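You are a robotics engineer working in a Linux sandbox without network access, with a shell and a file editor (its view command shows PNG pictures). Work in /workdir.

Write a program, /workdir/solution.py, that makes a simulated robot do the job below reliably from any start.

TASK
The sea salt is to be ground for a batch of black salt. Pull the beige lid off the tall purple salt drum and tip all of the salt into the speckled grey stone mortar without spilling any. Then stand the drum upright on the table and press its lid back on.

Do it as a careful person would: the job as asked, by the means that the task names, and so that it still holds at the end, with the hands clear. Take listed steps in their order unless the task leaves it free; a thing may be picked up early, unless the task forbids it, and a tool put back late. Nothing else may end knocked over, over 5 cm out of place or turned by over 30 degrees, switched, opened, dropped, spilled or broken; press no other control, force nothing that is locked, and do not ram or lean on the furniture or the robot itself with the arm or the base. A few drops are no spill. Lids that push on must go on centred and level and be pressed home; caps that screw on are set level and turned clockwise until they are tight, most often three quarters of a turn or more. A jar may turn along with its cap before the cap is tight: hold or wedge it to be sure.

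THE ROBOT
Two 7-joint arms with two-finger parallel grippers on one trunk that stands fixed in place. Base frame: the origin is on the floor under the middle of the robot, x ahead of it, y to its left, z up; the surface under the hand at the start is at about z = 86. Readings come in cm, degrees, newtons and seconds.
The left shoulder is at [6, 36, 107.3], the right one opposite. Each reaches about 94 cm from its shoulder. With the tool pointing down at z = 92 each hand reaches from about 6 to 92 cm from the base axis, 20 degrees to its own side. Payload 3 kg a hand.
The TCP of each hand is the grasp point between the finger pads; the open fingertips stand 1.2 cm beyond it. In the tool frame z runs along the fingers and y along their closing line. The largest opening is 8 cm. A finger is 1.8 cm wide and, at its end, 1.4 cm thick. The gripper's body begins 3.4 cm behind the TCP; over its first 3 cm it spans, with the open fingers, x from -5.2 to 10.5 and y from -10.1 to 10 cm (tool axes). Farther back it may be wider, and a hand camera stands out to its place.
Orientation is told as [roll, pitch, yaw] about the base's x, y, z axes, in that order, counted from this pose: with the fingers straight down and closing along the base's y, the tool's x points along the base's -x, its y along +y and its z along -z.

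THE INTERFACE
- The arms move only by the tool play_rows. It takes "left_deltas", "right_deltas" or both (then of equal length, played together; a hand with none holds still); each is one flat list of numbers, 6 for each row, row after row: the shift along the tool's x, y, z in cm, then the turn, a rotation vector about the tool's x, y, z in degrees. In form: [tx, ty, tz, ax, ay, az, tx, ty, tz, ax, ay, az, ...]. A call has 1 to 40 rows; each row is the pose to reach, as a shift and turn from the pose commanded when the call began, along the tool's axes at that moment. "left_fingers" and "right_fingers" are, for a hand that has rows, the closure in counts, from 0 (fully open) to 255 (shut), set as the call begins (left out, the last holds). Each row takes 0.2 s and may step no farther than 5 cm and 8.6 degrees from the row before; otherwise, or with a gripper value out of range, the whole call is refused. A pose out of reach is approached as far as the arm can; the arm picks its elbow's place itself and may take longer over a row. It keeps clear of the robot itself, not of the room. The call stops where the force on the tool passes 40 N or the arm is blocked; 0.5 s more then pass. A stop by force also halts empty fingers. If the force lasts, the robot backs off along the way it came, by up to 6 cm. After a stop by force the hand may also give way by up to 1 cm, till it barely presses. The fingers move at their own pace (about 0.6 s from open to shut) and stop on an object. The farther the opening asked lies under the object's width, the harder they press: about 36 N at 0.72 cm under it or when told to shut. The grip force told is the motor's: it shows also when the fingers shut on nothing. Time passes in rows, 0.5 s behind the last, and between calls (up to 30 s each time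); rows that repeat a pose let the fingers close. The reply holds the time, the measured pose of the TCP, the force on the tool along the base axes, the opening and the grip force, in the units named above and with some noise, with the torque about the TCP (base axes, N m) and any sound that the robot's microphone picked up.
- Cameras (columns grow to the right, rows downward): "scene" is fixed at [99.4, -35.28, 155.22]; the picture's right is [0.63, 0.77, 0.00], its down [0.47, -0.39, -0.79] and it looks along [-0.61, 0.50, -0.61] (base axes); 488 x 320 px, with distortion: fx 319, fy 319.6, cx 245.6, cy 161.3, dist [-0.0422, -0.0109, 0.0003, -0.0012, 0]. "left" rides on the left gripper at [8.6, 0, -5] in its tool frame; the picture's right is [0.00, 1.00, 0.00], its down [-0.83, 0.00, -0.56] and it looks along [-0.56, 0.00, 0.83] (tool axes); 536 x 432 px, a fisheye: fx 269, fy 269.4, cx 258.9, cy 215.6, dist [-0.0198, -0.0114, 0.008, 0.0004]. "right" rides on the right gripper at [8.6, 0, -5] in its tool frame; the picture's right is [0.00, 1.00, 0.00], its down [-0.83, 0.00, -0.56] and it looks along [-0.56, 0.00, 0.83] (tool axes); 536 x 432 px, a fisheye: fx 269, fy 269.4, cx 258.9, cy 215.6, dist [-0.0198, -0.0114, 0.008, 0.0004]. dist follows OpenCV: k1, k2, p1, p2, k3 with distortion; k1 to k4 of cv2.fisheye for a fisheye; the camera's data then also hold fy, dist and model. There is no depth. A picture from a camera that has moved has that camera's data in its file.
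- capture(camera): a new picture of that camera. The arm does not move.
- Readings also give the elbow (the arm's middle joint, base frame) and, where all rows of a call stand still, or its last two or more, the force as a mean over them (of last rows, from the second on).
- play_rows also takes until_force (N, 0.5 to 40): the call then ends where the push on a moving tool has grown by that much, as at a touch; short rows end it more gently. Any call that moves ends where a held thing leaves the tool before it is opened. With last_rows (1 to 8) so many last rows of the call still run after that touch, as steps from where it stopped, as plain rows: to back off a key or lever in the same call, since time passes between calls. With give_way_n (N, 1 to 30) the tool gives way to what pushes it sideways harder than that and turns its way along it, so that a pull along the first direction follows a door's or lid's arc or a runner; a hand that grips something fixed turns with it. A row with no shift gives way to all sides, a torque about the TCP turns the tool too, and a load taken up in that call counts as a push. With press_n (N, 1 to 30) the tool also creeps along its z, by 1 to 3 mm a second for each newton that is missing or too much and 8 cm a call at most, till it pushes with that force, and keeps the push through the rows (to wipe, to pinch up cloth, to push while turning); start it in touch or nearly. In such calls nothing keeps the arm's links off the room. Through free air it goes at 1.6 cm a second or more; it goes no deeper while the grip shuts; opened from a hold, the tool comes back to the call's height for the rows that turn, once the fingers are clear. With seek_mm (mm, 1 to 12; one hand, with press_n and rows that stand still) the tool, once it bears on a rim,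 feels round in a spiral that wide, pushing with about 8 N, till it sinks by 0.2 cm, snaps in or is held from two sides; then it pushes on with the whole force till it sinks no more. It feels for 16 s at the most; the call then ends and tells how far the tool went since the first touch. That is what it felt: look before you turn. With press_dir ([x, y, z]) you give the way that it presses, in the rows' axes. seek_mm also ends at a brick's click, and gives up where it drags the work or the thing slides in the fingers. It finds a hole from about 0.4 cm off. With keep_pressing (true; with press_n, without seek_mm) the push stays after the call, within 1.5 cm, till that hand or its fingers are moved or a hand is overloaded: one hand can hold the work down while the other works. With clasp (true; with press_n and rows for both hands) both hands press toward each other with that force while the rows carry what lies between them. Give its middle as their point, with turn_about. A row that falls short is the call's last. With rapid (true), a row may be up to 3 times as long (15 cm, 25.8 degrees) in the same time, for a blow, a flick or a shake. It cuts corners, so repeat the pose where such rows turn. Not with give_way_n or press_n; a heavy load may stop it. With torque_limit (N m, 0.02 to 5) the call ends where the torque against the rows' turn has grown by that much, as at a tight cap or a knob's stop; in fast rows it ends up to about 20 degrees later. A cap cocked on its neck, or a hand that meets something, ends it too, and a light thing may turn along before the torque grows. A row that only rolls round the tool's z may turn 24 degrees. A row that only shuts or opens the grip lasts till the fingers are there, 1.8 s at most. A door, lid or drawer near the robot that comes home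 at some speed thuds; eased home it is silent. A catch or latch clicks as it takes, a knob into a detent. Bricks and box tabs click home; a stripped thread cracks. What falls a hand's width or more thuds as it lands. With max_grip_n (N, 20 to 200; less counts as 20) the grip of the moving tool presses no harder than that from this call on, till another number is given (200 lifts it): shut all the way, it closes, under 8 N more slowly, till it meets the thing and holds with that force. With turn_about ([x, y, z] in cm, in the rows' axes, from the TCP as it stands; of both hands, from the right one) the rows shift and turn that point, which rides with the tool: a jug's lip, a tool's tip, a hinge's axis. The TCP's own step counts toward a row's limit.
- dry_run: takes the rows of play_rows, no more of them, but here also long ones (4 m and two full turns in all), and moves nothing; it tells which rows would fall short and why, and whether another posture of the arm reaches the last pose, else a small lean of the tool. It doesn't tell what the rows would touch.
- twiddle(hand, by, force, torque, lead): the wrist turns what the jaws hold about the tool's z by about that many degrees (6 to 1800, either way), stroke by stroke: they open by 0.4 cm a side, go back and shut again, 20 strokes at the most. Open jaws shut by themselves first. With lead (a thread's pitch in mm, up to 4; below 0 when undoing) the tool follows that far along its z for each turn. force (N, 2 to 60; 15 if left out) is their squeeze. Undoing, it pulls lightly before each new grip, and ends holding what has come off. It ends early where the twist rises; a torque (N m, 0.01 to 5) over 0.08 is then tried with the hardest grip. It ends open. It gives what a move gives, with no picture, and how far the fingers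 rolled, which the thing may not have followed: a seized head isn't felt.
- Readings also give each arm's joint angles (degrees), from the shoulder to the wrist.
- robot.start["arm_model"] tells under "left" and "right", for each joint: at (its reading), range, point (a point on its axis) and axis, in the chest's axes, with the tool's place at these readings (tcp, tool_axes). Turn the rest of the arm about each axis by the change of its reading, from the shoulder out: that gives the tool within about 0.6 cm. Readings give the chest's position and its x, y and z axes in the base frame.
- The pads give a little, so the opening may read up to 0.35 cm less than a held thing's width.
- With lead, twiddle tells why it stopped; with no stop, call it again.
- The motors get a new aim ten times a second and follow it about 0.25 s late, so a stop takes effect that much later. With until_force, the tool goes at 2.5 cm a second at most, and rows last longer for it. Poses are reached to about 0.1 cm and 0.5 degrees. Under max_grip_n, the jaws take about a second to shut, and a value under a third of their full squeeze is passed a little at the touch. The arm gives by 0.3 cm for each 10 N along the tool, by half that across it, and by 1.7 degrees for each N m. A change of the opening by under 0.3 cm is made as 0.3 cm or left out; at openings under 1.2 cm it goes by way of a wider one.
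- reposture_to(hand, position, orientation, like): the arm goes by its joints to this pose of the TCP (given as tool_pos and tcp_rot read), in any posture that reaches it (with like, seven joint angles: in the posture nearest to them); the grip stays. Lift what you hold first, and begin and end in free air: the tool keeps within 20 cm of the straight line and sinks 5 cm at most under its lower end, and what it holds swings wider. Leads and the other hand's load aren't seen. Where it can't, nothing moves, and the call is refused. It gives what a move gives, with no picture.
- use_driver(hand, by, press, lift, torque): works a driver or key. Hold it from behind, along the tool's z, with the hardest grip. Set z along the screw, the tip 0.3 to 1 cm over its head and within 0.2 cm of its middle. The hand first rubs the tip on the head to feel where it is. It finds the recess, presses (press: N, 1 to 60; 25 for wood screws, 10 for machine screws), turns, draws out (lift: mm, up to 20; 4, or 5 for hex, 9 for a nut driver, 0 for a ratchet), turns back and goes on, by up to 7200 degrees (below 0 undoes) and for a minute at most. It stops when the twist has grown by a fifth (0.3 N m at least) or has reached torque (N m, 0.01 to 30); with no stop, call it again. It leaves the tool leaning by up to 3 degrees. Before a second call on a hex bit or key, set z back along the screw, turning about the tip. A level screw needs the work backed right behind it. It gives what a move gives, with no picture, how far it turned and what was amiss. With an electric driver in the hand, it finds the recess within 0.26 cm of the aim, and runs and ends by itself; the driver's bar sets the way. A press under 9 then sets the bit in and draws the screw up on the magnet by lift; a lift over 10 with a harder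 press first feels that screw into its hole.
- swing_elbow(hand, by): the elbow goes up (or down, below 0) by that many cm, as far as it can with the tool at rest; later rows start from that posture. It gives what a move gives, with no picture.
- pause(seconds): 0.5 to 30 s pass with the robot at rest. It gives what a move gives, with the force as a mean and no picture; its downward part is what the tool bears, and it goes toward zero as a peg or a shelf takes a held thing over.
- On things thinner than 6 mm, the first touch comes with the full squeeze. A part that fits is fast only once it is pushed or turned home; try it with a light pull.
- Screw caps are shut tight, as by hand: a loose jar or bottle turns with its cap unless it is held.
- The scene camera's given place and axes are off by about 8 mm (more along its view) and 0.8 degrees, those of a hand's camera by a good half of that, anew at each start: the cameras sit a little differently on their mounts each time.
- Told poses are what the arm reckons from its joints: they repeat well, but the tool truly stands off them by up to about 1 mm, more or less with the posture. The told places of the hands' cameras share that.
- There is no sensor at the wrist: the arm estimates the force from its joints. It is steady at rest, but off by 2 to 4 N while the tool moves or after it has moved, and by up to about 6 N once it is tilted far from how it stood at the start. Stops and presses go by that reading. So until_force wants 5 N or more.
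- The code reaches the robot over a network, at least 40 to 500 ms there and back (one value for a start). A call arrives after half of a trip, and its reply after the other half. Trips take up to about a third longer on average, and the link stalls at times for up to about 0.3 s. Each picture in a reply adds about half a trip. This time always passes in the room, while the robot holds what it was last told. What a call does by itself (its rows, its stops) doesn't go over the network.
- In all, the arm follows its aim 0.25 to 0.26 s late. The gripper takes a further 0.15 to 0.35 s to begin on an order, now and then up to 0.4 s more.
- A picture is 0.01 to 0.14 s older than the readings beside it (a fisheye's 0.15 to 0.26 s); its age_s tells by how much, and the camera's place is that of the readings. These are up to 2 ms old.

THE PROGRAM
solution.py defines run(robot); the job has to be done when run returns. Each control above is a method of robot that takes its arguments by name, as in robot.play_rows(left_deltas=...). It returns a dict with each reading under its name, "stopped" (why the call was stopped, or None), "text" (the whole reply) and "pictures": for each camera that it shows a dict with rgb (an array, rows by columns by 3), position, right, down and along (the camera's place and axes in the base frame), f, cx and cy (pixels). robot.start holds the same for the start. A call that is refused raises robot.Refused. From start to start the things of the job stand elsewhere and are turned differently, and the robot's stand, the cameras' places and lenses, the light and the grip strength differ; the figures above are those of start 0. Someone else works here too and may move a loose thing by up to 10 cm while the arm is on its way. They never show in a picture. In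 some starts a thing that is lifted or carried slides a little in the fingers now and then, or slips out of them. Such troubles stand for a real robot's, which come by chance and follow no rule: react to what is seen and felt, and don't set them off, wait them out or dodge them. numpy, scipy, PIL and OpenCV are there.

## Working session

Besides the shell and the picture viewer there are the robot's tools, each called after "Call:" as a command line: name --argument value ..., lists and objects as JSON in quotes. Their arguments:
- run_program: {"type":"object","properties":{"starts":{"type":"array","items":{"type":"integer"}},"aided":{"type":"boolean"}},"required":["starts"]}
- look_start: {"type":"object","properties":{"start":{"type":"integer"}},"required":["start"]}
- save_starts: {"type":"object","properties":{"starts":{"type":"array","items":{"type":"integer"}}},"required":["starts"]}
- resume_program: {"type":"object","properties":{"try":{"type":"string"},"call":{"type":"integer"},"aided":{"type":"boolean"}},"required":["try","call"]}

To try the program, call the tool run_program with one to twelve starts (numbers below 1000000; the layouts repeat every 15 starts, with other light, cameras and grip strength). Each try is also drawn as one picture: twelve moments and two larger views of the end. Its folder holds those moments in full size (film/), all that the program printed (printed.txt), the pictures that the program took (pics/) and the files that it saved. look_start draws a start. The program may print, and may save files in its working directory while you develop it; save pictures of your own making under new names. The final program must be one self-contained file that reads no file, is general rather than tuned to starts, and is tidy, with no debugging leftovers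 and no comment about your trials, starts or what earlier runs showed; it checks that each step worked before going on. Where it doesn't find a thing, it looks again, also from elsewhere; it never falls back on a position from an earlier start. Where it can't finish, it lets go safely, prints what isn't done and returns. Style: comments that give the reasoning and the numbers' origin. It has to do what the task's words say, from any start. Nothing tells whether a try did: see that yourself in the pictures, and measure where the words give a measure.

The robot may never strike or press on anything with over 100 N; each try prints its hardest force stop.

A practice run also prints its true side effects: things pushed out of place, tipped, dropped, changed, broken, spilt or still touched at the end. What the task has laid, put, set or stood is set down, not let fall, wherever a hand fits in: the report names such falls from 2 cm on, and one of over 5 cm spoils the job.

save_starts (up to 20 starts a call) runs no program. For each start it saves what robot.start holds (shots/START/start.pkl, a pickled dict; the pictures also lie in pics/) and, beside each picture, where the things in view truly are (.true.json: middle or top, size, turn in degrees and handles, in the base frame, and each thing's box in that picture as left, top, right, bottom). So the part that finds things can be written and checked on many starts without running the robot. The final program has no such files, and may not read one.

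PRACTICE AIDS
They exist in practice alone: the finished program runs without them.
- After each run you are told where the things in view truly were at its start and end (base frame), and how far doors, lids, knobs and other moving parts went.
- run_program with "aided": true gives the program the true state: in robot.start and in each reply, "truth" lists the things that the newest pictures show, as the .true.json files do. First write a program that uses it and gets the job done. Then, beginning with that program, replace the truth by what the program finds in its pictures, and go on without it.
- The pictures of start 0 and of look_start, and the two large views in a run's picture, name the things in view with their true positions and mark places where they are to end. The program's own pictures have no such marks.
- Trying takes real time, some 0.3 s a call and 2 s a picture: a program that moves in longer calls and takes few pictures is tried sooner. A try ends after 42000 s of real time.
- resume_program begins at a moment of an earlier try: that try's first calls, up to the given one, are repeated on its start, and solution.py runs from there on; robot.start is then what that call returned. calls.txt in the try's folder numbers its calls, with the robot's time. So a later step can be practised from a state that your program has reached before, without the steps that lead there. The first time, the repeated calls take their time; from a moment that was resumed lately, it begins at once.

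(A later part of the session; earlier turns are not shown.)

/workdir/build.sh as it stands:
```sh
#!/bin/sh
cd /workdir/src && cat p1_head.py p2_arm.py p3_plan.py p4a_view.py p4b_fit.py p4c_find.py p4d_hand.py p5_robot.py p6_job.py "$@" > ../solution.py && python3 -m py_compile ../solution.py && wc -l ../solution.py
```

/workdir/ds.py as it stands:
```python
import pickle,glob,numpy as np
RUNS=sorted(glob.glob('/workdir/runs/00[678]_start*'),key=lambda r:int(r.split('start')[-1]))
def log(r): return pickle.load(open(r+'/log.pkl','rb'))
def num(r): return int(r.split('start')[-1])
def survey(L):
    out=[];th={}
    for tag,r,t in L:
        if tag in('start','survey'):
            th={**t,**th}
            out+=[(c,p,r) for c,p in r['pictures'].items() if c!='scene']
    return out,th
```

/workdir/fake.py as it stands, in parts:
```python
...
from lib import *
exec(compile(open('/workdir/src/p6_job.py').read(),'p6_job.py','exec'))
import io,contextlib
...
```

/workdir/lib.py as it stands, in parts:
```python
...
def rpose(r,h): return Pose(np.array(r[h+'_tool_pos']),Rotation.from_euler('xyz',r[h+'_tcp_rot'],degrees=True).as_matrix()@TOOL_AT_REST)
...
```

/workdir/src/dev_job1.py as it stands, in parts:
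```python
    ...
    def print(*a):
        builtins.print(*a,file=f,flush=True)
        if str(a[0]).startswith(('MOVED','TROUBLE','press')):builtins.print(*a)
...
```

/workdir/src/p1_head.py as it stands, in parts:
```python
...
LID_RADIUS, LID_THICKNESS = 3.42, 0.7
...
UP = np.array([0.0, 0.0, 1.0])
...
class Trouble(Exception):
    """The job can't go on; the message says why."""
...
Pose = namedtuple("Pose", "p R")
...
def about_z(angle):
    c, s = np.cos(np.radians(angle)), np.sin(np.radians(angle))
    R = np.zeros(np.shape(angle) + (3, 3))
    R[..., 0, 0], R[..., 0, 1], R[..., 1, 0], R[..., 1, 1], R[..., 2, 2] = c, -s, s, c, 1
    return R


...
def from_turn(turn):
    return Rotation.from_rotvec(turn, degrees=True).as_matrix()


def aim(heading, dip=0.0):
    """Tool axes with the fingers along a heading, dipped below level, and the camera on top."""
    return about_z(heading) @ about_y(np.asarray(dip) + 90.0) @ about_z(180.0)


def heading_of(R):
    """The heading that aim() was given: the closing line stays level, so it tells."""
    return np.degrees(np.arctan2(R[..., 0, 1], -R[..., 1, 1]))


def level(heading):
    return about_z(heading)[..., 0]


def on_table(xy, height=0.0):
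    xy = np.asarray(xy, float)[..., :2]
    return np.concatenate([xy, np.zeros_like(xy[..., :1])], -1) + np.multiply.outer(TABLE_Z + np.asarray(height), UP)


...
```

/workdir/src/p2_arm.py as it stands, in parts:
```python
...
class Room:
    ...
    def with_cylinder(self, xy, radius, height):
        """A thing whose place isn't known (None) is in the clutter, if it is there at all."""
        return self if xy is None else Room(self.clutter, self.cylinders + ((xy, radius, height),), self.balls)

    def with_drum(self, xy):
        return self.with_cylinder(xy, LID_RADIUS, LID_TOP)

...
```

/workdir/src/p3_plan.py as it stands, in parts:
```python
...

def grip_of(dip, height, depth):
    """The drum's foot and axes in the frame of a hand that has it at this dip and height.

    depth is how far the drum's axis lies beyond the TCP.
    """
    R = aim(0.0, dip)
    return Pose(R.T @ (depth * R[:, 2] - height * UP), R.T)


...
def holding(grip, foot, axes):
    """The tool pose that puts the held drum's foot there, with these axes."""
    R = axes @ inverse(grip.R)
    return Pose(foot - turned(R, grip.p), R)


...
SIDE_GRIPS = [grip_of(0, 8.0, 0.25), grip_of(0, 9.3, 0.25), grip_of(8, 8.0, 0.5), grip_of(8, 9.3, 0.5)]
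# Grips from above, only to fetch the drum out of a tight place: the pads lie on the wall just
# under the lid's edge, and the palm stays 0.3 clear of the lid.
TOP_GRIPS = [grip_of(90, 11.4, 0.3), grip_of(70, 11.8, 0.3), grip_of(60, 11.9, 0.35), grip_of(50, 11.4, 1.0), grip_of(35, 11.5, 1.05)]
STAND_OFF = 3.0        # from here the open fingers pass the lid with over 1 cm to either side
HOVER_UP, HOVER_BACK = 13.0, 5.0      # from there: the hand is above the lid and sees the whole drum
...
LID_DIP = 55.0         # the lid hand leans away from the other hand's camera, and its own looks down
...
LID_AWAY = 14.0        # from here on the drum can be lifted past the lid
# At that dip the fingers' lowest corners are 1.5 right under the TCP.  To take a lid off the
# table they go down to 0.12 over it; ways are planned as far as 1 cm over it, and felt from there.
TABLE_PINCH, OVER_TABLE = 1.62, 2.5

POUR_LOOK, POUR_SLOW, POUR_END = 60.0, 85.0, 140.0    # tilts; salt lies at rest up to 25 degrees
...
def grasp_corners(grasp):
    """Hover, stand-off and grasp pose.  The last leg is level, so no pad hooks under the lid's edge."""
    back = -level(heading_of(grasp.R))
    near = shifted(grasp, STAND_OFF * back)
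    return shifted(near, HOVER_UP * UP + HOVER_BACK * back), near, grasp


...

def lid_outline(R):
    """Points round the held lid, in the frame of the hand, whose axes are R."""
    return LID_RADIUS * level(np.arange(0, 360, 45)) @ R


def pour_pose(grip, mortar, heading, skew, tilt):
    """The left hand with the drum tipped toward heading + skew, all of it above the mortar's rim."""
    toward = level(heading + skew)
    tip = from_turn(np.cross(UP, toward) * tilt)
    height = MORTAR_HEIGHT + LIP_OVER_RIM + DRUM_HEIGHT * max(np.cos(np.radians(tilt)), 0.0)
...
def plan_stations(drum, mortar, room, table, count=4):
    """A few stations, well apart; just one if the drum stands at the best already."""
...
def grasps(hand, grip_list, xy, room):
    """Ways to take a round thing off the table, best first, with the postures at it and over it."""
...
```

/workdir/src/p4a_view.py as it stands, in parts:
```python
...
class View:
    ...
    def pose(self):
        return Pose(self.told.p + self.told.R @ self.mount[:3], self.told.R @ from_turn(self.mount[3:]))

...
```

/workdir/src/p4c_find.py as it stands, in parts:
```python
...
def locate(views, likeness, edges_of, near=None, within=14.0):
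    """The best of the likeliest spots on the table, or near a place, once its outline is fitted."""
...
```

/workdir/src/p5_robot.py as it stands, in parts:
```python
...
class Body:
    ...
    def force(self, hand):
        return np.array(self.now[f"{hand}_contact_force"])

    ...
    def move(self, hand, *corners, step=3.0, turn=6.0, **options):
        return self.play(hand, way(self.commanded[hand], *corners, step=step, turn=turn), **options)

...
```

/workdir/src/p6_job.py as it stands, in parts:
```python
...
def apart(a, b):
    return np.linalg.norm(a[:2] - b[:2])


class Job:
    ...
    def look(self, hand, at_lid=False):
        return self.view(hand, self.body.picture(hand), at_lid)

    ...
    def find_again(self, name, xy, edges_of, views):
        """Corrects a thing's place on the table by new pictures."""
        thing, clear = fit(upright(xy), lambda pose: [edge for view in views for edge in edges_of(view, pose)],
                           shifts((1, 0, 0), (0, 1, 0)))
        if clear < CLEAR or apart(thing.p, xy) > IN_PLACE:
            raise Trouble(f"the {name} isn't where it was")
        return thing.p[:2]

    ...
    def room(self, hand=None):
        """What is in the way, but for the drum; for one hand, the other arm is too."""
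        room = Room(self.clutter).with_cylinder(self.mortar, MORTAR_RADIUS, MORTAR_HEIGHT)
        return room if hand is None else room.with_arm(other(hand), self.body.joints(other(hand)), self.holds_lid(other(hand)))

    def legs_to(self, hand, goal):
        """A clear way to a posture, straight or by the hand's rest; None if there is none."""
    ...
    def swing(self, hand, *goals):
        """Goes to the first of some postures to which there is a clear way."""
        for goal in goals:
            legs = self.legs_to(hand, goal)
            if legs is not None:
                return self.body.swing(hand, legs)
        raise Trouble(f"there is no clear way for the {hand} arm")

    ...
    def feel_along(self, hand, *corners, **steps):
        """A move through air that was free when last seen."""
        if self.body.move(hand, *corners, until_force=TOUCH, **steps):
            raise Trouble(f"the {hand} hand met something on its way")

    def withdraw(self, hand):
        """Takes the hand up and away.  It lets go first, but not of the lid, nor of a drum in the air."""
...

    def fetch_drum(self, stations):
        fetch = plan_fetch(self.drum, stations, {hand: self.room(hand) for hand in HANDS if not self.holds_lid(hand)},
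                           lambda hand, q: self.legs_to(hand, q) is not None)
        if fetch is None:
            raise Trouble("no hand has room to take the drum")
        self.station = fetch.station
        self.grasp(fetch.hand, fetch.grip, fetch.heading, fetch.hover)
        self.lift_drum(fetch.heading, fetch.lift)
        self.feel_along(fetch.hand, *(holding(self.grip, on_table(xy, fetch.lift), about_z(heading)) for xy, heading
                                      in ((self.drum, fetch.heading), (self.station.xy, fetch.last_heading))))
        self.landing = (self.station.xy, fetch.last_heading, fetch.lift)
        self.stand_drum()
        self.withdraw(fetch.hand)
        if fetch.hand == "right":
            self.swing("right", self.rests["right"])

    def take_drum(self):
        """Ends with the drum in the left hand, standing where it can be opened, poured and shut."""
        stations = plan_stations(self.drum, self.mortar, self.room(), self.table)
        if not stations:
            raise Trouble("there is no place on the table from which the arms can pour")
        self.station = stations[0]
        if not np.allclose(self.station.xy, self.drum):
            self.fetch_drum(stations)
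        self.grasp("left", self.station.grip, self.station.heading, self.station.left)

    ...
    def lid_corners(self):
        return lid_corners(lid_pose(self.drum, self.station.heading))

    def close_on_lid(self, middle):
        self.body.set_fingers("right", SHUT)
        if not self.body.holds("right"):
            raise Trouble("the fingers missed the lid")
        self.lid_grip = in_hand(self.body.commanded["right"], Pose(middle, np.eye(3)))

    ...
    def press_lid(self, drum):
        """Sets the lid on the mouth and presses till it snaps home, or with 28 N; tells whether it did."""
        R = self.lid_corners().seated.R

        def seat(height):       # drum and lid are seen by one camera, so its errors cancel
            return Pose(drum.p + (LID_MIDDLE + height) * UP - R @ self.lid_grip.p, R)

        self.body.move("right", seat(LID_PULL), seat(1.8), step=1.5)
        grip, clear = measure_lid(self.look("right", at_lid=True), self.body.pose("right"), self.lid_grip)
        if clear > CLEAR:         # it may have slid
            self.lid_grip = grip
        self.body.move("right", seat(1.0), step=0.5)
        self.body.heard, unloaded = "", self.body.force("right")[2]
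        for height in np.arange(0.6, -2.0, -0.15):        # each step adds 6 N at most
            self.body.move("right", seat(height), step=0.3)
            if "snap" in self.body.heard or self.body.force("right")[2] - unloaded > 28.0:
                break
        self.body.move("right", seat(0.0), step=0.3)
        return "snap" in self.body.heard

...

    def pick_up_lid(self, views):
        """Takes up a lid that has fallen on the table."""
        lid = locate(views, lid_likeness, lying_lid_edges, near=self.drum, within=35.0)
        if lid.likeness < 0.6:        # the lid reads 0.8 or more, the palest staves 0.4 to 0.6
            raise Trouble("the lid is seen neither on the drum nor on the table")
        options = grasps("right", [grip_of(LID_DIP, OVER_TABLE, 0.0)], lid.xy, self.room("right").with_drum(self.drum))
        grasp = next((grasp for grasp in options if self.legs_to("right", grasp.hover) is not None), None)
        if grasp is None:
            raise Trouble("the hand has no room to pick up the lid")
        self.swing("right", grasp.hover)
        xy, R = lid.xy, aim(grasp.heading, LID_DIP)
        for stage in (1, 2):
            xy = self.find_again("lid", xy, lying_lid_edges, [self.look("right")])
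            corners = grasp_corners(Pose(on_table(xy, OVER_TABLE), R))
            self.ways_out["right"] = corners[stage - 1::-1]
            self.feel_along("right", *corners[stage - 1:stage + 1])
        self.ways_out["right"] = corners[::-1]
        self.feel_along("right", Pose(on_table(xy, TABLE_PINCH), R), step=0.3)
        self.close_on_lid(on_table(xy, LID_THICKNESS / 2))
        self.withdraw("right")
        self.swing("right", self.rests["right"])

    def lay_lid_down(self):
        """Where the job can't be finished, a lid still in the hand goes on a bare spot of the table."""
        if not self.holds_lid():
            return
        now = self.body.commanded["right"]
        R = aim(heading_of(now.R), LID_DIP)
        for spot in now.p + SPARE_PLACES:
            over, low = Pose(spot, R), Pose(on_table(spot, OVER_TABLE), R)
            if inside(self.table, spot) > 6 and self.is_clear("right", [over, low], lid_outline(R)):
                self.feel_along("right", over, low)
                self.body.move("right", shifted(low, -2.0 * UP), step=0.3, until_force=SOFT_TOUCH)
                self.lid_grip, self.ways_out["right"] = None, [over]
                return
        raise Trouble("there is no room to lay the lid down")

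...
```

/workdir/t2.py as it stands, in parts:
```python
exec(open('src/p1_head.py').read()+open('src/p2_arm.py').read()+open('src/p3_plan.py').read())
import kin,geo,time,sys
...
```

```bash
cd /workdir && python3 - <<'E'
def sub(f,a,b,n=1):
    s=open(f).read();assert s.count(a)==n,(f,a,s.count(a));open(f,'w').write(s.replace(a,b))
P='src/p3_plan.py';Jb='src/p6_job.py'
sub(P,'''def grip_of(dip, height, depth):
    """The drum's foot and axes in the frame of a hand that has it at this dip and height.

    depth is how far the drum's axis lies beyond the TCP.
    """
    R = aim(0.0, dip)
    return Pose(R.T @ (depth * R[:, 2] - height * UP), R.T)
''','''def grip_of(dip, height, ahead):
    """The drum's foot and axes in the frame of a hand that has it at this dip and height.

    ahead is how far the drum's axis stands in front of the TCP.
    """
    R = aim(0.0, dip)
    return Pose(R.T @ (ahead, 0.0, -height), R.T)
''')
sub(P,'''# Grips from above, only to fetch the drum out of a tight place: the pads lie on the wall just
# under the lid's edge, and the palm stays 0.3 clear of the lid.
TOP_GRIPS = [grip_of(90, 11.4, 0.3), grip_of(70, 11.8, 0.3), grip_of(60, 11.9, 0.35), grip_of(50, 11.4, 1.0), grip_of(35, 11.5, 1.05)]
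''','''# Grips from above, only to fetch the drum out of a tight place.  The palm stays 0.3 clear of the
# lid, and the pads lie on the wall 0.5 under the lid's edge: any nearer, they may catch behind it.
TOP_GRIPS = [grip_of(90, 11.7, 0.0), grip_of(70, 11.9, 0.5), grip_of(60, 11.8, 0.85), grip_of(50, 11.75, 1.1), grip_of(35, 11.7, 1.1)]
''')
sub(P,'''    """Hover, stand-off and grasp pose.  The last leg is level, so no pad hooks under the lid's edge."""''','''    """Hover, stand-off and grasp pose.  The last leg is level, so the pads stay under the lid's edge."""''')
sub(P,'''# At that dip the fingers' lowest corners are 1.5 right under the TCP.  To take a lid off the
# table they go down to 0.12 over it; ways are planned as far as 1 cm over it, and felt from there.
TABLE_PINCH, OVER_TABLE = 1.62, 2.5
''','''# Near that dip the fingers' lowest corners are 1.5 right under the TCP.  To take a lid off the
# table they go down to 0.12 over it; ways are planned as far as 1 cm over it, and felt from there.
TABLE_PINCH, OVER_TABLE = 1.62, 2.5
TABLE_GRIPS = [grip_of(LID_DIP + lean, OVER_TABLE, 0.0) for lean in (0, -10, 10)]
''')
sub(P,'''def lid_outline(R):
    """Points round the held lid, in the frame of the hand, whose axes are R."""
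    return LID_RADIUS * level(np.arange(0, 360, 45)) @ R
''','''def lid_outline(R):
    """Points round the held lid, in the frame of the hand, whose axes are R."""
    return LID_RADIUS * level(np.arange(0, 360, 45)) @ R


def levelled(R, grip):
    """The tool axes nearest to R at which a thing so held is level; for tilts up to 20 degrees."""
    return from_turn(np.degrees(np.cross(R @ grip.R[:, 2], UP))) @ R
''')
sub(Jb,'''        R = self.lid_corners().seated.R

        def seat(height):       # drum and lid are seen by one camera, so its errors cancel
''','''        def seat(height):       # drum and lid are seen by one camera, so its errors cancel
            R = levelled(self.lid_corners().seated.R, self.lid_grip)
''')
sub(Jb,'''        self.body.move("right", seat(1.0), step=0.5)
''','''        self.body.move("right", seat(1.8), seat(1.0), step=0.5)
''')
a=open(Jb).read();i=a.index('    def pick_up_lid(');j=a.index('    def lay_lid_down(')
a=a[:i]+'''    def pick_up_lid(self, views):
        """Takes up a lid that has fallen on the table."""
        lid = locate(views, lid_likeness, lying_lid_edges)
        if lid.likeness < 0.35 or lid.clearness < 0.65:       # the palest staves have 0.6 of both at most
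            raise Trouble("the lid is seen neither on the drum nor on the table")
        grasp = self.plan_pick_up(lid.xy)
        if grasp is None and apart(lid.xy, self.drum) < LID_AWAY:
            self.fetch_drum(self.stations(self.room().with_cylinder(lid.xy, LID_AWAY, LID_THICKNESS)))
            self.swing("left", self.rests["left"])
            grasp = self.plan_pick_up(lid.xy)
        if grasp is None:
            raise Trouble("the hand has no room to pick up the lid")
        self.swing("right", grasp.hover)
        xy = lid.xy
        for stage in (1, 2):
            xy = self.find_again("lid", xy, lying_lid_edges, [self.look("right")])
            corners = grasp_corners(holding(grasp.grip, on_table(xy), about_z(grasp.heading)))
            self.ways_out["right"] = corners[stage - 1::-1]
            self.feel_along("right", *corners[stage - 1:stage + 1])
        self.ways_out["right"] = corners[::-1]
        self.feel_along("right", Pose(on_table(xy, TABLE_PINCH), corners[2].R), step=0.3)
        self.close_on_lid(on_table(xy, LID_THICKNESS / 2))
        self.withdraw("right")
        self.swing("right", self.rests["right"])

    def plan_pick_up(self, xy):
        options = grasps("right", TABLE_GRIPS, xy, self.room("right").with_drum(self.drum))
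        return next((grasp for grasp in options if self.legs_to("right", grasp.hover) is not None), None)

'''+a[j:]
open(Jb,'w').write(a)
sub(Jb,'''        stations = plan_stations(self.drum, self.mortar, self.room(), self.table)
        if not stations:
            raise Trouble("there is no place on the table from which the arms can pour")
        self.station = stations[0]
''','''        stations = self.stations(self.room())
        self.station = stations[0]
''')
sub(Jb,'''    def fetch_drum(self, stations):
''','''    def stations(self, room):
        stations = plan_stations(self.drum, self.mortar, room, self.table)
        if not stations:
            raise Trouble("there is no place on the table from which the arms can pour")
        return stations

    def fetch_drum(self, stations):
''')
sub(Jb,'''        R = aim(heading_of(now.R), LID_DIP)
''','''        R = levelled(aim(heading_of(now.R), LID_DIP), self.lid_grip)
''')
E
./build.sh dev_log.py dev_inj.py
```

```text
1717 ../solution.py
```

Call:
run_program --starts '[1,4,7,9,14,49]' --aided true

```text
start 1: the program ran to its end; ended at 378 s after 211 calls; force stops 0; side effects: none; picture: runs/020_start1/film.png
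truly, at the start (base frame, cm): salt drum middle [69.3, 22.1, 92.8], turned 171.0 degrees; mortar middle [60.3, -0.4, 90.5], turned 174.0 degrees; oak table top [71.2, -8.6, 86.0], turned -89.0 degrees; salt drum lid middle [69.3, 22.1, 99.6], turned 171.0 degrees; cauldron handle middle [75.5, -18.8, 99.3], turned to -0.0 degrees (shut 0.0, open 207.0); cauldron lid middle [79.6, -22.5, 104.0], turned -78.0 degrees
truly, at the end (base frame, cm): salt drum middle [51.9, 27.8, 92.8], turned 144.0 degrees; mortar middle [60.3, -0.4, 90.5], turned 174.0 degrees; oak table top [71.2, -8.6, 86.0], turned -89.0 degrees; salt drum lid middle [51.9, 27.8, 99.6], turned -165.0 degrees; cauldron handle middle [75.5, -18.8, 99.3], turned to -0.0 degrees (shut 0.0, open 207.0); tablespoon middle [80.3, -11.2, 86.9], turned -158.0 degrees; grinder head middle [96.5, 20.4, 97.6], turned to 0.0 degrees (shut 0.0, open 360.0); cauldron lid middle [79.6, -22.5, 104.0], turned -78.0 degrees; iron cauldron middle [79.6, -22.5, 94.3], turned -132.0 degrees
truly, parts that move: cauldron handle turns from 0 (shut) to 207 (open) degrees: -0 at the start, -0 to -0 on the way, -0 at the end; grinder head turns from 0 (shut) to 360 (open) degrees: 0 at the start, 0 to 0 on the way, 0 at the end
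mode lid
Trouble: the lid has slipped out of the hand.
The salt is in the mortar, and the drum stands shut.

start 4: the program ran to its end; ended at 410 s after 216 calls; force stops 0; side effects: none; picture: runs/020_start4/film.png
truly, at the start (base frame, cm): salt drum middle [95.1, 9.8, 92.8], turned 117.0 degrees; mortar middle [81.3, 34.8, 90.5], turned 42.0 degrees; oak table top [81.2, -8.6, 86.0], turned -89.0 degrees; cauldron handle middle [85.5, -18.8, 99.3], turned to -0.0 degrees (shut 0.0, open 207.0); cauldron lid middle [89.6, -22.5, 104.0], turned -78.0 degrees
truly, at the end (base frame, cm): salt drum middle [57.9, 22.0, 92.8], turned 141.0 degrees; mortar middle [81.3, 34.8, 90.5], turned 42.0 degrees; oak table top [81.2, -8.6, 86.0], turned -89.0 degrees; salt drum lid middle [57.9, 22.0, 99.6], turned -61.0 degrees; cauldron handle middle [85.5, -18.8, 99.3], turned to -0.0 degrees (shut 0.0, open 207.0); cauldron lid middle [89.6, -22.5, 104.0], turned -78.0 degrees; tablespoon middle [90.3, -11.3, 86.9], turned -158.0 degrees; iron cauldron middle [89.6, -22.5, 94.3], turned -132.0 degrees
truly, parts that move: cauldron handle turns from 0 (shut) to 207 (open) degrees: -0 at the start, -0 to -0 on the way, -0 at the end; grinder head turns from 0 (shut) to 360 (open) degrees: 0 at the start, 0 to 0 on the way, 0 at the end
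mode lid0
Trouble: the lid has slipped out of the hand.
The salt is in the mortar, and the drum stands shut.

start 7: the program ran to its end; ended at 349 s after 199 calls; force stops 0; side effects: none; picture: runs/020_start7/film.png
truly, at the start (base frame, cm): salt drum middle [86.5, 9.7, 92.8], turned 159.0 degrees; mortar middle [69.0, 9.8, 90.5], turned 179.0 degrees; oak table top [76.2, -8.6, 86.0], turned -89.0 degrees; cauldron handle middle [80.5, -18.8, 99.3], turned to -0.0 degrees (shut 0.0, open 207.0); cauldron lid middle [84.6, -22.5, 104.0], turned -78.0 degrees; salt drum lid middle [86.5, 9.7, 99.6], turned 159.0 degrees; iron cauldron middle [84.6, -22.5, 94.3], turned -132.0 degrees
truly, at the end (base frame, cm): salt drum middle [52.0, 10.2, 92.8], turned -175.0 degrees; mortar middle [69.0, 9.8, 90.5], turned 179.0 degrees; oak table top [76.2, -8.6, 86.0], turned -89.0 degrees; cauldron handle middle [80.5, -18.8, 99.3], turned to -0.0 degrees (shut 0.0, open 207.0); cauldron lid middle [84.6, -22.5, 104.0], turned -78.0 degrees; grinder head middle [101.5, 20.4, 97.6], turned to 0.0 degrees (shut 0.0, open 360.0); iron cauldron middle [84.6, -22.5, 94.3], turned -132.0 degrees; salt drum lid middle [72.7, -1.3, 86.3], turned 45.0 degrees
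truly, parts that move: cauldron handle turns from 0 (shut) to 207 (open) degrees: -0 at the start, -0 to -0 on the way, -0 at the end; grinder head turns from 0 (shut) to 360 (open) degrees: 0 at the start, 0 to 0 on the way, 0 at the end
mode drum
Trouble: the drum has slipped out of the hand.
Trouble: the right hand's move ended early: stopped in row 11 (right hand): the held thing left the tool; the commanded pose is now the measured one.
Trouble: the hand has no room to pick up the lid.
Trouble: the hand has no room to pick up the lid.
Trouble: the hand has no room to pick up the lid.
Trouble: the hand has no room to pick up the lid.
Not done: all the salt tipped into the mortar; the lid pressed home; the drum seen to stand upright.

start 9: the program ran to its end; ended at 307 s after 184 calls; force stops 0; side effects: none; picture: runs/020_start9/film.png
truly, at the start (base frame, cm): salt drum middle [66.7, 11.0, 92.8], turned -172.0 degrees; mortar middle [78.3, 39.2, 90.5], turned -33.0 degrees; oak table top [81.2, -8.6, 86.0], turned -89.0 degrees; salt drum lid middle [66.7, 11.0, 99.6], turned -172.0 degrees
truly, at the end (base frame, cm): salt drum middle [57.9, 25.0, 92.8], turned 163.0 degrees; mortar middle [78.3, 39.2, 90.5], turned -33.0 degrees; oak table top [81.2, -8.6, 86.0], turned -89.0 degrees; salt drum lid middle [57.9, 25.0, 99.6], turned -18.0 degrees; cauldron handle middle [85.5, -18.8, 99.3], turned to -0.0 degrees (shut 0.0, open 207.0); tablespoon middle [90.3, -11.3, 86.9], turned -158.0 degrees; cauldron lid middle [89.6, -22.5, 104.0], turned -78.0 degrees; iron cauldron middle [89.6, -22.5, 94.3], turned -132.0 degrees
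truly, parts that move: grinder head turns from 0 (shut) to 360 (open) degrees: 0 at the start, 0 to 0 on the way, 0 at the end; cauldron handle turns from 0 (shut) to 207 (open) degrees: -0 at the start, -0 to -0 on the way, -0 at the end
mode lid0
Trouble: the lid has slipped out of the hand.
The salt is in the mortar, and the drum stands shut.

start 14: the program ran to its end; ended at 378 s after 215 calls; force stops 0; side effects: none; picture: runs/020_start14/film.png
truly, at the start (base frame, cm): salt drum middle [63.4, -1.3, 92.8], turned -29.0 degrees; mortar middle [67.1, 33.6, 90.5], turned -28.0 degrees; oak table top [76.2, -8.6, 86.0], turned -89.0 degrees; salt drum lid middle [63.4, -1.3, 99.6], turned -29.0 degrees
truly, at the end (base frame, cm): salt drum middle [45.8, 31.2, 92.8], turned -54.0 degrees; mortar middle [67.1, 33.6, 90.5], turned -28.0 degrees; oak table top [76.2, -8.6, 86.0], turned -89.0 degrees; salt drum lid middle [45.8, 31.2, 99.6], turned 127.0 degrees
truly, parts that move: cauldron handle turns from 0 (shut) to 207 (open) degrees: -0 at the start, -0 to -0 on the way, -0 at the end; grinder head turns from 0 (shut) to 360 (open) degrees: 0 at the start, 0 to 0 on the way, 0 at the end
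mode lid0
Trouble: the lid has slipped out of the hand.
The salt is in the mortar, and the drum stands shut.

start 49: the program ran to its end; ended at 497 s after 260 calls; force stops 0; side effects: none; picture: runs/020_start49/film.png
truly, at the start (base frame, cm): salt drum middle [95.1, 9.8, 92.8], turned 117.0 degrees; mortar middle [81.3, 34.8, 90.5], turned 42.0 degrees; oak table top [81.2, -8.6, 86.0], turned -89.0 degrees
truly, at the end (base frame, cm): salt drum middle [57.8, 25.1, 92.8], turned 115.0 degrees; mortar middle [81.3, 34.8, 90.5], turned 42.0 degrees; oak table top [81.2, -8.6, 86.0], turned -89.0 degrees; salt drum lid middle [57.8, 25.1, 99.6], turned 139.0 degrees; cauldron handle middle [85.5, -18.8, 99.3], turned to -0.0 degrees (shut 0.0, open 207.0); tablespoon middle [90.3, -11.3, 86.9], turned -158.0 degrees; cauldron lid middle [89.6, -22.5, 104.0], turned -78.0 degrees; iron cauldron middle [89.6, -22.5, 94.3], turned -132.0 degrees
truly, parts that move: grinder head turns from 0 (shut) to 360 (open) degrees: 0 at the start, 0 to 0 on the way, 0 at the end; cauldron handle turns from 0 (shut) to 207 (open) degrees: -0 at the start, -0 to -0 on the way, -0 at the end
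mode lid0
Trouble: the lid has slipped out of the hand.
Trouble: the right arm's swing ended early: stopped (right hand): the held thing left the tool; the commanded pose is now the measured one.
The salt is in the mortar, and the drum stands shut.
```

```bash
cd /workdir && cat > c26.py <<'E'
from lib import *
for run in sys.argv[1:]:
    L=log(run);print(run)
    for g,r,t in L[1:]:
        if 5<r['right_finger_gap']<7.5 and 'salt drum lid' in t:
            T=rpose(r,'right');p=T.R.T@(t['salt drum lid']['centre']-T.p)
            if np.linalg.norm(p)<3: print(f"  {r['t']:.0f} {g.split('/')[-1][:9]} tilt {t['salt drum lid']['tilt']} dip {np.degrees(np.arcsin(-T.R[2,2])):.0f} {p} gap {r['right_finger_gap']} F {r['right_grasp_force']}")
E
python3 c26.py runs/020_start7 runs/020_start49 | cut -c1-100; grep -h "left the tool" runs/020_start7/detail.txt runs/020_start49/detail.txt | cut -c1-150; grep -h "pick_up_lid locate" runs/020_start*/detail.txt | cut -c1-100
```

```text
runs/020_start7
  139 peek tilt 0 dip 55 [-0.21  0.03 -0.36] gap 7.02 F 39.2
  147 check_gri tilt 0 dip 55 [-0.32  0.   -0.39] gap 7.02 F 38.5
  154 check_gri tilt 0 dip 55 [-0.33  0.   -0.4 ] gap 7.02 F 38.9
  163 survey tilt 25 dip 30 [-0.33  0.02 -0.39] gap 7.02 F 39.5
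  171 survey tilt 25 dip 30 [-0.33  0.01 -0.37] gap 7.02 F 38.4
  177 survey tilt 25 dip 30 [-0.34  0.02 -0.38] gap 7.02 F 39.3
  182 survey tilt 0 dip 55 [-0.23  0.03 -0.38] gap 7.02 F 38.9
  194 grasp tilt 25 dip 30 [-0.29 -0.01 -0.39] gap 7.03 F 39.3
  196 grasp tilt 25 dip 30 [-0.29 -0.01 -0.39] gap 7.03 F 38.7
  204 grasp tilt 25 dip 30 [-0.29 -0.01 -0.39] gap 7.03 F 39.1
  215 peek tilt 3 dip 55 [ 0.03 -0.03 -0.48] gap 6.94 F 35.6
runs/020_start49
  362 grasp tilt 26 dip 30 [-0.77  0.04  0.84] gap 6.85 F 33.8
  364 grasp tilt 26 dip 30 [-0.78  0.04  0.84] gap 6.85 F 33.6
  373 grasp tilt 26 dip 30 [-0.77  0.04  0.84] gap 6.85 F 33.7
  388 peek tilt 1 dip 55 [-0.98  0.07  0.86] gap 6.85 F 33.5
  397 check_gri tilt 0 dip 55 [-0.89  0.1   0.87] gap 6.85 F 33.7
  405 check_gri tilt 0 dip 55 [-0.86  0.08  0.86] gap 6.85 F 34.1
  411 check_gri tilt 0 dip 55 [-0.92  0.05  0.82] gap 6.85 F 33.3
  440 check_gri tilt 0 dip 55 [-0.93  0.06  0.83] gap 6.85 F 33.8
  450 check_gri tilt 0 dip 55 [-0.93  0.06  0.83] gap 6.85 F 33.8
  461 peek tilt 0 dip 55 [-0.79  0.02  0.96] gap 6.81 F 31.8
  464 peek tilt 0 dip 55 [-0.79  0.02  0.96] gap 6.81 F 31.8
  468 press_lid tilt 0 dip 55 [-0.76  0.12  0.92] gap 6.81 F 32.1
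 218.7 do_round/empty_drum/pour/move/play play_rows stopped in row 11 (right hand): the held thing left the tool; the commanded pose is now th heard: 
 285.2 do_round/pick_up_lid/swing/swing reposture_to stopped (right hand): the held thing left the tool; the commanded pose is now the measured heard:
 233.0 do_round/pick_up_lid locate 0.4s ([ 55.96 -14.83] 0.697 0.818)
 161.2 do_round/pick_up_lid locate 0.4s ([58.33  3.53] 0.829 0.815)
 184.2 do_round/pick_up_lid locate 0.4s ([66.14  3.23] 0.714 0.764)
 185.0 do_round/pick_up_lid locate 0.5s ([67.    3.75] 0.744 0.733)
 315.6 do_round/pick_up_lid locate 0.4s ([56.07 -5.9 ] 0.944 0.834)
 254.9 do_round/pick_up_lid locate 0.4s ([72.68 -1.29] 0.647 0.737)
 287.7 do_round/pick_up_lid locate 0.4s ([72.68 -1.3 ] 0.601 0.753)
 317.1 do_round/pick_up_lid locate 0.4s ([72.46 -1.17] 0.584 0.730)
 348.5 do_round/pick_up_lid locate 0.4s ([72.57 -1.34] 0.691 0.723)
 105.1 do_round/pick_up_lid locate 0.4s ([68.37  3.63] 0.699 0.702)
```

```bash
cd /workdir && sed -i "s/^MODES = .*/MODES = ('movedrum', 'movemortar')/" src/dev_inj.py && ./build.sh dev_log.py dev_inj.py
```

```text
1717 ../solution.py
```

Call:
run_program --starts '[0,2,5,6,10,12,13,16]' --aided true

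```text
start 0: the program ran to its end; ended at 281 s after 160 calls; force stops 0; side effects: none; picture: runs/021_start0/film.png
truly, at the start (base frame, cm): salt drum middle [60.8, 11.5, 92.8], turned -99.0 degrees; mortar middle [57.4, 27.7, 90.5], turned -119.0 degrees; oak table top [71.2, -13.6, 86.0], turned -89.0 degrees; cauldron handle middle [75.5, -23.8, 99.3], turned to -0.0 degrees (shut 0.0, open 207.0); salt drum lid middle [60.8, 11.5, 99.6], turned -99.0 degrees; cauldron lid middle [79.6, -27.5, 104.0], turned -78.0 degrees; iron cauldron middle [79.6, -27.5, 94.3], turned -132.0 degrees
truly, at the end (base frame, cm): salt drum middle [48.9, 1.2, 92.8], turned -99.0 degrees; mortar middle [57.4, 27.7, 90.5], turned -119.0 degrees; oak table top [71.2, -13.6, 86.0], turned -89.0 degrees; salt drum lid middle [48.9, 1.2, 99.6], turned -100.0 degrees; cauldron handle middle [75.5, -23.8, 99.3], turned to -0.0 degrees (shut 0.0, open 207.0); cauldron lid middle [79.6, -27.5, 104.0], turned -78.0 degrees; iron cauldron middle [79.6, -27.5, 94.3], turned -132.0 degrees; tablespoon middle [80.3, -16.3, 86.9], turned -158.0 degrees; charcoal tub lid middle [94.2, -21.9, 94.3], turned -112.0 degrees
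truly, parts that move: cauldron handle turns from 0 (shut) to 207 (open) degrees: -0 at the start, -0 to -0 on the way, -0 at the end; grinder head turns from 0 (shut) to 360 (open) degrees: 0 at the start, 0 to 0 on the way, 0 at the end
mode movemortar
mortar [57.36 27.57] believed at [58.49 35.23]
Trouble: the mortar isn't where it was.
The salt is in the mortar, and the drum stands shut.

start 2: the program ran to its end; ended at 256 s after 158 calls; force stops 0; side effects: none; picture: runs/021_start2/film.png
truly, at the start (base frame, cm): salt drum middle [59.6, -4.2, 92.8], turned 75.0 degrees; mortar middle [71.7, 19.6, 90.5], turned 140.0 degrees; oak table top [71.2, -8.6, 86.0], turned -89.0 degrees; cauldron lid middle [79.6, -22.5, 104.0], turned -78.0 degrees; cauldron handle middle [75.5, -18.8, 99.3], turned to -0.0 degrees (shut 0.0, open 207.0); salt drum lid middle [59.6, -4.2, 99.6], turned 75.0 degrees; iron cauldron middle [79.6, -22.5, 94.3], turned -132.0 degrees; tablespoon middle [80.3, -11.3, 86.9], turned -158.0 degrees
truly, at the end (base frame, cm): salt drum middle [51.8, 10.1, 92.8], turned 75.0 degrees; mortar middle [71.7, 19.6, 90.5], turned 140.0 degrees; oak table top [71.2, -8.6, 86.0], turned -89.0 degrees; salt drum lid middle [51.8, 10.1, 99.6], turned 75.0 degrees; cauldron handle middle [75.5, -18.8, 99.3], turned to -0.0 degrees (shut 0.0, open 207.0); cauldron lid middle [79.6, -22.5, 104.0], turned -78.0 degrees; iron cauldron middle [79.6, -22.5, 94.3], turned -132.0 degrees; tablespoon middle [80.3, -11.3, 86.9], turned -158.0 degrees; charcoal tub lid middle [94.2, -16.9, 94.3], turned -112.0 degrees; charcoal tub middle [94.2, -16.9, 90.2], turned -112.0 degrees
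truly, parts that move: cauldron handle turns from 0 (shut) to 207 (open) degrees: -0 at the start, -0 to -0 on the way, -0 at the end; grinder head turns from 0 (shut) to 360 (open) degrees: 0 at the start, 0 to 0 on the way, 0 at the end
mode movedrum
drum [59.48 -4.39] believed at [56.95 -8.25]
Trouble: the drum isn't where it was.
The salt is in the mortar, and the drum stands shut.

start 5: the program ran to its end; ended at 252 s after 145 calls; force stops 0; side effects: none; picture: runs/021_start5/film.png
truly, at the start (base frame, cm): salt drum middle [85.7, 4.4, 92.8], turned -87.0 degrees; mortar middle [60.3, 24.8, 90.5], turned -140.0 degrees; oak table top [76.2, -3.6, 86.0], turned -89.0 degrees; cauldron handle middle [80.5, -13.8, 99.3], turned to -0.0 degrees (shut 0.0, open 207.0); cauldron lid middle [84.6, -17.5, 104.0], turned -78.0 degrees
truly, at the end (base frame, cm): salt drum middle [51.7, -1.8, 92.8], turned -86.0 degrees; mortar middle [60.3, 24.8, 90.5], turned -140.0 degrees; oak table top [76.2, -3.6, 86.0], turned -89.0 degrees; salt drum lid middle [51.7, -1.8, 99.6], turned -88.0 degrees; cauldron handle middle [80.5, -13.8, 99.3], turned to -0.0 degrees (shut 0.0, open 207.0); cauldron lid middle [84.6, -17.5, 104.0], turned -78.0 degrees; iron cauldron middle [84.6, -17.5, 94.3], turned -132.0 degrees; tablespoon middle [85.3, -6.2, 86.9], turned -158.0 degrees
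truly, parts that move: cauldron handle turns from 0 (shut) to 207 (open) degrees: -0 at the start, -0 to -0 on the way, -0 at the end; grinder head turns from 0 (shut) to 360 (open) degrees: 0 at the start, 0 to 0 on the way, 0 at the end
mode movedrum
drum [85.53  4.39] believed at [80.57  6.14]
Trouble: the drum isn't where it was.
The salt is in the mortar, and the drum stands shut.

start 6: the program ran to its end; ended at 255 s after 159 calls; force stops 0; side effects: none; picture: runs/021_start6/film.png
truly, at the start (base frame, cm): salt drum middle [69.2, -3.6, 92.8], turned 112.0 degrees; mortar middle [69.5, 18.7, 90.5], turned -121.0 degrees; oak table top [76.2, -8.6, 86.0], turned -89.0 degrees; salt drum lid middle [69.2, -3.6, 99.6], turned 112.0 degrees; cauldron handle middle [80.5, -18.8, 99.3], turned to -0.0 degrees (shut 0.0, open 207.0); cauldron lid middle [84.6, -22.5, 104.0], turned -78.0 degrees; iron cauldron middle [84.6, -22.5, 94.3], turned -132.0 degrees
truly, at the end (base frame, cm): salt drum middle [55.1, -7.2, 92.8], turned 117.0 degrees; mortar middle [69.5, 18.7, 90.5], turned -121.0 degrees; oak table top [76.2, -8.6, 86.0], turned -89.0 degrees; salt drum lid middle [55.1, -7.2, 99.6], turned 116.0 degrees; cauldron handle middle [80.5, -18.8, 99.3], turned to -0.0 degrees (shut 0.0, open 207.0); cauldron lid middle [84.6, -22.5, 104.0], turned -78.0 degrees; iron cauldron middle [84.6, -22.5, 94.3], turned -132.0 degrees; tablespoon middle [85.3, -11.3, 86.9], turned -158.0 degrees; charcoal tub lid middle [99.2, -16.9, 94.3], turned -112.0 degrees; charcoal tub middle [99.2, -16.9, 90.2], turned -112.0 degrees
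truly, parts that move: cauldron handle turns from 0 (shut) to 207 (open) degrees: -0 at the start, -0 to -0 on the way, -0 at the end; grinder head turns from 0 (shut) to 360 (open) degrees: 0 at the start, 0 to 0 on the way, 0 at the end
mode movedrum
drum [69.21 -3.61] believed at [65.95  4.36]
Trouble: the drum isn't where it was.
The salt is in the mortar, and the drum stands shut.

start 10: the program ran to its end; ended at 235 s after 150 calls; force stops 0; side effects: none; picture: runs/021_start10/film.png
truly, at the start (base frame, cm): salt drum middle [62.9, -10.5, 92.8], turned 31.0 degrees; mortar middle [71.7, 17.7, 90.5], turned -41.0 degrees; oak table top [76.2, -8.6, 86.0], turned -89.0 degrees; salt drum lid middle [62.9, -10.5, 99.6], turned 31.0 degrees; cauldron handle middle [80.5, -18.8, 99.3], turned to -0.0 degrees (shut 0.0, open 207.0); cauldron lid middle [84.6, -22.5, 104.0], turned -78.0 degrees
truly, at the end (base frame, cm): salt drum middle [54.8, -8.0, 92.8], turned 37.0 degrees; mortar middle [71.7, 17.7, 90.5], turned -41.0 degrees; oak table top [76.2, -8.6, 86.0], turned -89.0 degrees; salt drum lid middle [54.8, -8.0, 99.6], turned 31.0 degrees; cauldron handle middle [80.5, -18.8, 99.3], turned to -0.0 degrees (shut 0.0, open 207.0); cauldron lid middle [84.6, -22.5, 104.0], turned -78.0 degrees; iron cauldron middle [84.6, -22.5, 94.3], turned -132.0 degrees; tablespoon middle [85.3, -11.2, 86.9], turned -158.0 degrees; charcoal tub lid middle [99.2, -16.9, 94.3], turned -112.0 degrees
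truly, parts that move: cauldron handle turns from 0 (shut) to 207 (open) degrees: -0 at the start, -0 to -0 on the way, -0 at the end; grinder head turns from 0 (shut) to 360 (open) degrees: 0 at the start, 0 to 0 on the way, 0 at the end
mode movemortar
mortar [71.74 17.43] believed at [66.3  22.19]
Trouble: the mortar isn't where it was.
The salt is in the mortar, and the drum stands shut.

start 12: the program ran to its end; ended at 259 s after 152 calls; force stops 0; side effects: none; picture: runs/021_start12/film.png
truly, at the start (base frame, cm): salt drum middle [83.7, 2.4, 92.8], turned 72.0 degrees; mortar middle [52.2, 12.7, 90.5], turned 120.0 degrees; oak table top [71.2, -13.6, 86.0], turned -89.0 degrees; cauldron lid middle [79.6, -27.5, 104.0], turned -78.0 degrees; cauldron handle middle [75.5, -23.8, 99.3], turned to -0.0 degrees (shut 0.0, open 207.0); iron cauldron middle [79.6, -27.5, 94.3], turned -132.0 degrees; tablespoon middle [80.3, -16.3, 86.9], turned -158.0 degrees
truly, at the end (base frame, cm): salt drum middle [63.8, 25.1, 92.8], turned 73.0 degrees; mortar middle [52.2, 12.7, 90.5], turned 120.0 degrees; oak table top [71.2, -13.6, 86.0], turned -89.0 degrees; salt drum lid middle [63.8, 25.1, 99.6], turned 72.0 degrees; grinder head middle [96.5, 15.4, 97.6], turned to 0.0 degrees (shut 0.0, open 360.0); cauldron handle middle [75.5, -23.8, 99.3], turned to -0.0 degrees (shut 0.0, open 207.0); teaspoon middle [93.9, 28.8, 89.7], turned -106.0 degrees; glass ramekin middle [92.7, 25.2, 87.9], turned -90.0 degrees; pepper grinder middle [96.5, 15.4, 91.0], turned -102.0 degrees; tablespoon middle [80.3, -16.3, 86.9], turned -158.0 degrees; cauldron lid middle [79.6, -27.5, 104.0], turned -78.0 degrees; grinder cap middle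 [95.3, 4.0, 86.5], turned -90.0 degrees; olive oil bottle middle [80.6, 68.3, 99.8], turned 30.0 degrees; iron cauldron middle [79.6, -27.5, 94.3], turned -132.0 degrees; clove oil cap middle [88.9, 63.4, 91.4], turned -70.0 degrees; clove oil bottle middle [88.9, 63.4, 89.0], turned -70.0 degrees
truly, parts that move: cauldron handle turns from 0 (shut) to 207 (open) degrees: -0 at the start, -0 to -0 on the way, -0 at the end; grinder head turns from 0 (shut) to 360 (open) degrees: 0 at the start, 0 to 0 on the way, 0 at the end
mode movedrum
drum [83.61  2.35] believed at [85.83 -1.82]
Trouble: the drum isn't where it was.
The salt is in the mortar, and the drum stands shut.

start 13: the program ran to its end; ended at 293 s after 151 calls; force stops 0; side effects: none; picture: runs/021_start13/film.png
truly, at the start (base frame, cm): salt drum middle [88.4, 15.8, 92.8], turned 157.0 degrees; mortar middle [61.0, 21.0, 90.5], turned 77.0 degrees; oak table top [76.2, -8.6, 86.0], turned -89.0 degrees; cauldron handle middle [80.5, -18.8, 99.3], turned to -0.0 degrees (shut 0.0, open 207.0); cauldron lid middle [84.6, -22.5, 104.0], turned -78.0 degrees
truly, at the end (base frame, cm): salt drum middle [51.9, -5.1, 92.8], turned 131.0 degrees; mortar middle [61.0, 21.0, 90.5], turned 77.0 degrees; oak table top [76.2, -8.6, 86.0], turned -89.0 degrees; salt drum lid middle [51.9, -5.1, 99.6], turned 132.0 degrees; cauldron handle middle [80.5, -18.8, 99.3], turned to -0.0 degrees (shut 0.0, open 207.0); cauldron lid middle [84.6, -22.5, 104.0], turned -78.0 degrees; iron cauldron middle [84.6, -22.5, 94.3], turned -132.0 degrees; tablespoon middle [85.3, -11.2, 86.9], turned -158.0 degrees; charcoal tub lid middle [99.2, -16.9, 94.3], turned -112.0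 degrees
truly, parts that move: cauldron handle turns from 0 (shut) to 207 (open) degrees: -0 at the start, -0 to -0 on the way, -0 at the end; grinder head turns from 0 (shut) to 360 (open) degrees: 0 at the start, 0 to 0 on the way, 0 at the end
mode movedrum
drum [88.31 15.72] believed at [84.22  7.95]
Trouble: the drum isn't where it was.
The salt is in the mortar, and the drum stands shut.

start 16: the program ran to its end; ended at 241 s after 156 calls; force stops 0; side effects: none; picture: runs/021_start16/film.png
truly, at the start (base frame, cm): salt drum middle [69.3, 22.1, 92.8], turned 171.0 degrees; mortar middle [60.3, -0.4, 90.5], turned 174.0 degrees; oak table top [71.2, -8.6, 86.0], turned -89.0 degrees; cauldron lid middle [79.6, -22.5, 104.0], turned -78.0 degrees; cauldron handle middle [75.5, -18.8, 99.3], turned to -0.0 degrees (shut 0.0, open 207.0); salt drum lid middle [69.3, 22.1, 99.6], turned 171.0 degrees; iron cauldron middle [79.6, -22.5, 94.3], turned -132.0 degrees; tablespoon middle [80.3, -11.3, 86.9], turned -158.0 degrees; charcoal tub lid middle [94.2, -16.9, 94.3], turned -112.0 degrees
truly, at the end (base frame, cm): salt drum middle [61.0, 24.9, 92.8], turned 170.0 degrees; mortar middle [60.3, -0.4, 90.5], turned 174.0 degrees; oak table top [71.2, -8.6, 86.0], turned -89.0 degrees; salt drum lid middle [61.0, 24.9, 99.6], turned 170.0 degrees; cauldron handle middle [75.5, -18.8, 99.3], turned to -0.0 degrees (shut 0.0, open 207.0); grinder head middle [96.5, 20.4, 97.6], turned to 0.0 degrees (shut 0.0, open 360.0); cauldron lid middle [79.6, -22.5, 104.0], turned -78.0 degrees; tablespoon middle [80.3, -11.3, 86.9], turned -158.0 degrees; pepper grinder middle [96.5, 20.4, 91.0], turned -102.0 degrees; grinder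 cap middle [95.3, 9.0, 86.5], turned -90.0 degrees; iron cauldron middle [79.6, -22.5, 94.3], turned -132.0 degrees; teaspoon middle [93.9, 33.8, 89.7], turned -106.0 degrees; glass ramekin middle [92.7, 30.2, 87.9], turned -90.0 degrees; charcoal tub lid middle [94.2, -16.9, 94.3], turned -112.0 degrees; charcoal tub middle [94.2, -16.9, 90.2], turned -112.0 degrees
truly, parts that move: cauldron handle turns from 0 (shut) to 207 (open) degrees: -0 at the start, -0 to -0 on the way, -0 at the end; grinder head turns from 0 (shut) to 360 (open) degrees: 0 at the start, 0 to 0 on the way, 0 at the end
mode movemortar
mortar [60.3  -0.33] believed at [61.01 -5.  ]
Trouble: the mortar isn't where it was.
The salt is in the mortar, and the drum stands shut.
```

```bash
cd /workdir && ./build.sh dev_log.py && cat > st.py <<'E'
"""Per run: slides of drum and lid in the hands, weakest clearness, salt shares, snap force."""
import sys,re,glob,numpy as np
for run in sorted(sum([glob.glob(f'runs/{a}_*') for a in sys.argv[1:]],[]),key=lambda r:int(r.split('start')[1])):
    T=open(run+'/detail.txt').read().splitlines();v=lambda s:np.array(s.split(),float)
    dl=[];ll=[];last=None;lt=0
    for l in T:
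        m=re.search(r'drum \[[^\]]*\] \S+ in \w+ \[([^\]]*)\]',l)
        if 'grasp' in l or 'peek' in l: last=None
        if m:
            p=v(m[1])
            if last is None and 'pour' in l: last=np.array([-1.2,0,.3]) if p[0]>-1.9 or p[0]<-3 else np.array([-2.5,0,.3])
            if last is not None and np.linalg.norm(p-last)>.45: dl.append(round(float(np.linalg.norm(p-last)),1))
            last=p
        m=re.search(r'lid \[[^\]]*\] (\S+) in right \[([^\]]*)\]',l)
        if m and 'fetch' not in l: ll.append(v(m[2]));lt=max(lt,int(m[1]))
    g=lambda pat:[float(x) for l in T for x in re.findall(pat,l)]
    snap=[l.split('[')[-1].split()[-1].strip(']') for l in T if 'snap' in l]
    print(run.split('start')[1],'drum',dl,'lid %.1f %d'%(np.ptp(ll,axis=0).max() if ll else -1,lt),'fit %.2f'%min(g(r' fit .* ([\d.]+)\)$')),'grip %.2f'%min(g(r'measure_grip .* ([\d.]+)\)$') or [9]),'lid',g(r'measure_lid .* ([\d.]+)\)$'),'mort',min(g(r'find_mortar locate .* ([\d.]+) [\d.]+\)$')),min(g(r'find_mortar locate .* ([\d.]+)\)$')),'salt',g(r'salt_share \S+ ([\d.]+)'),'snap',snap)
E
echo
```

```text
1684 ../solution.py
```

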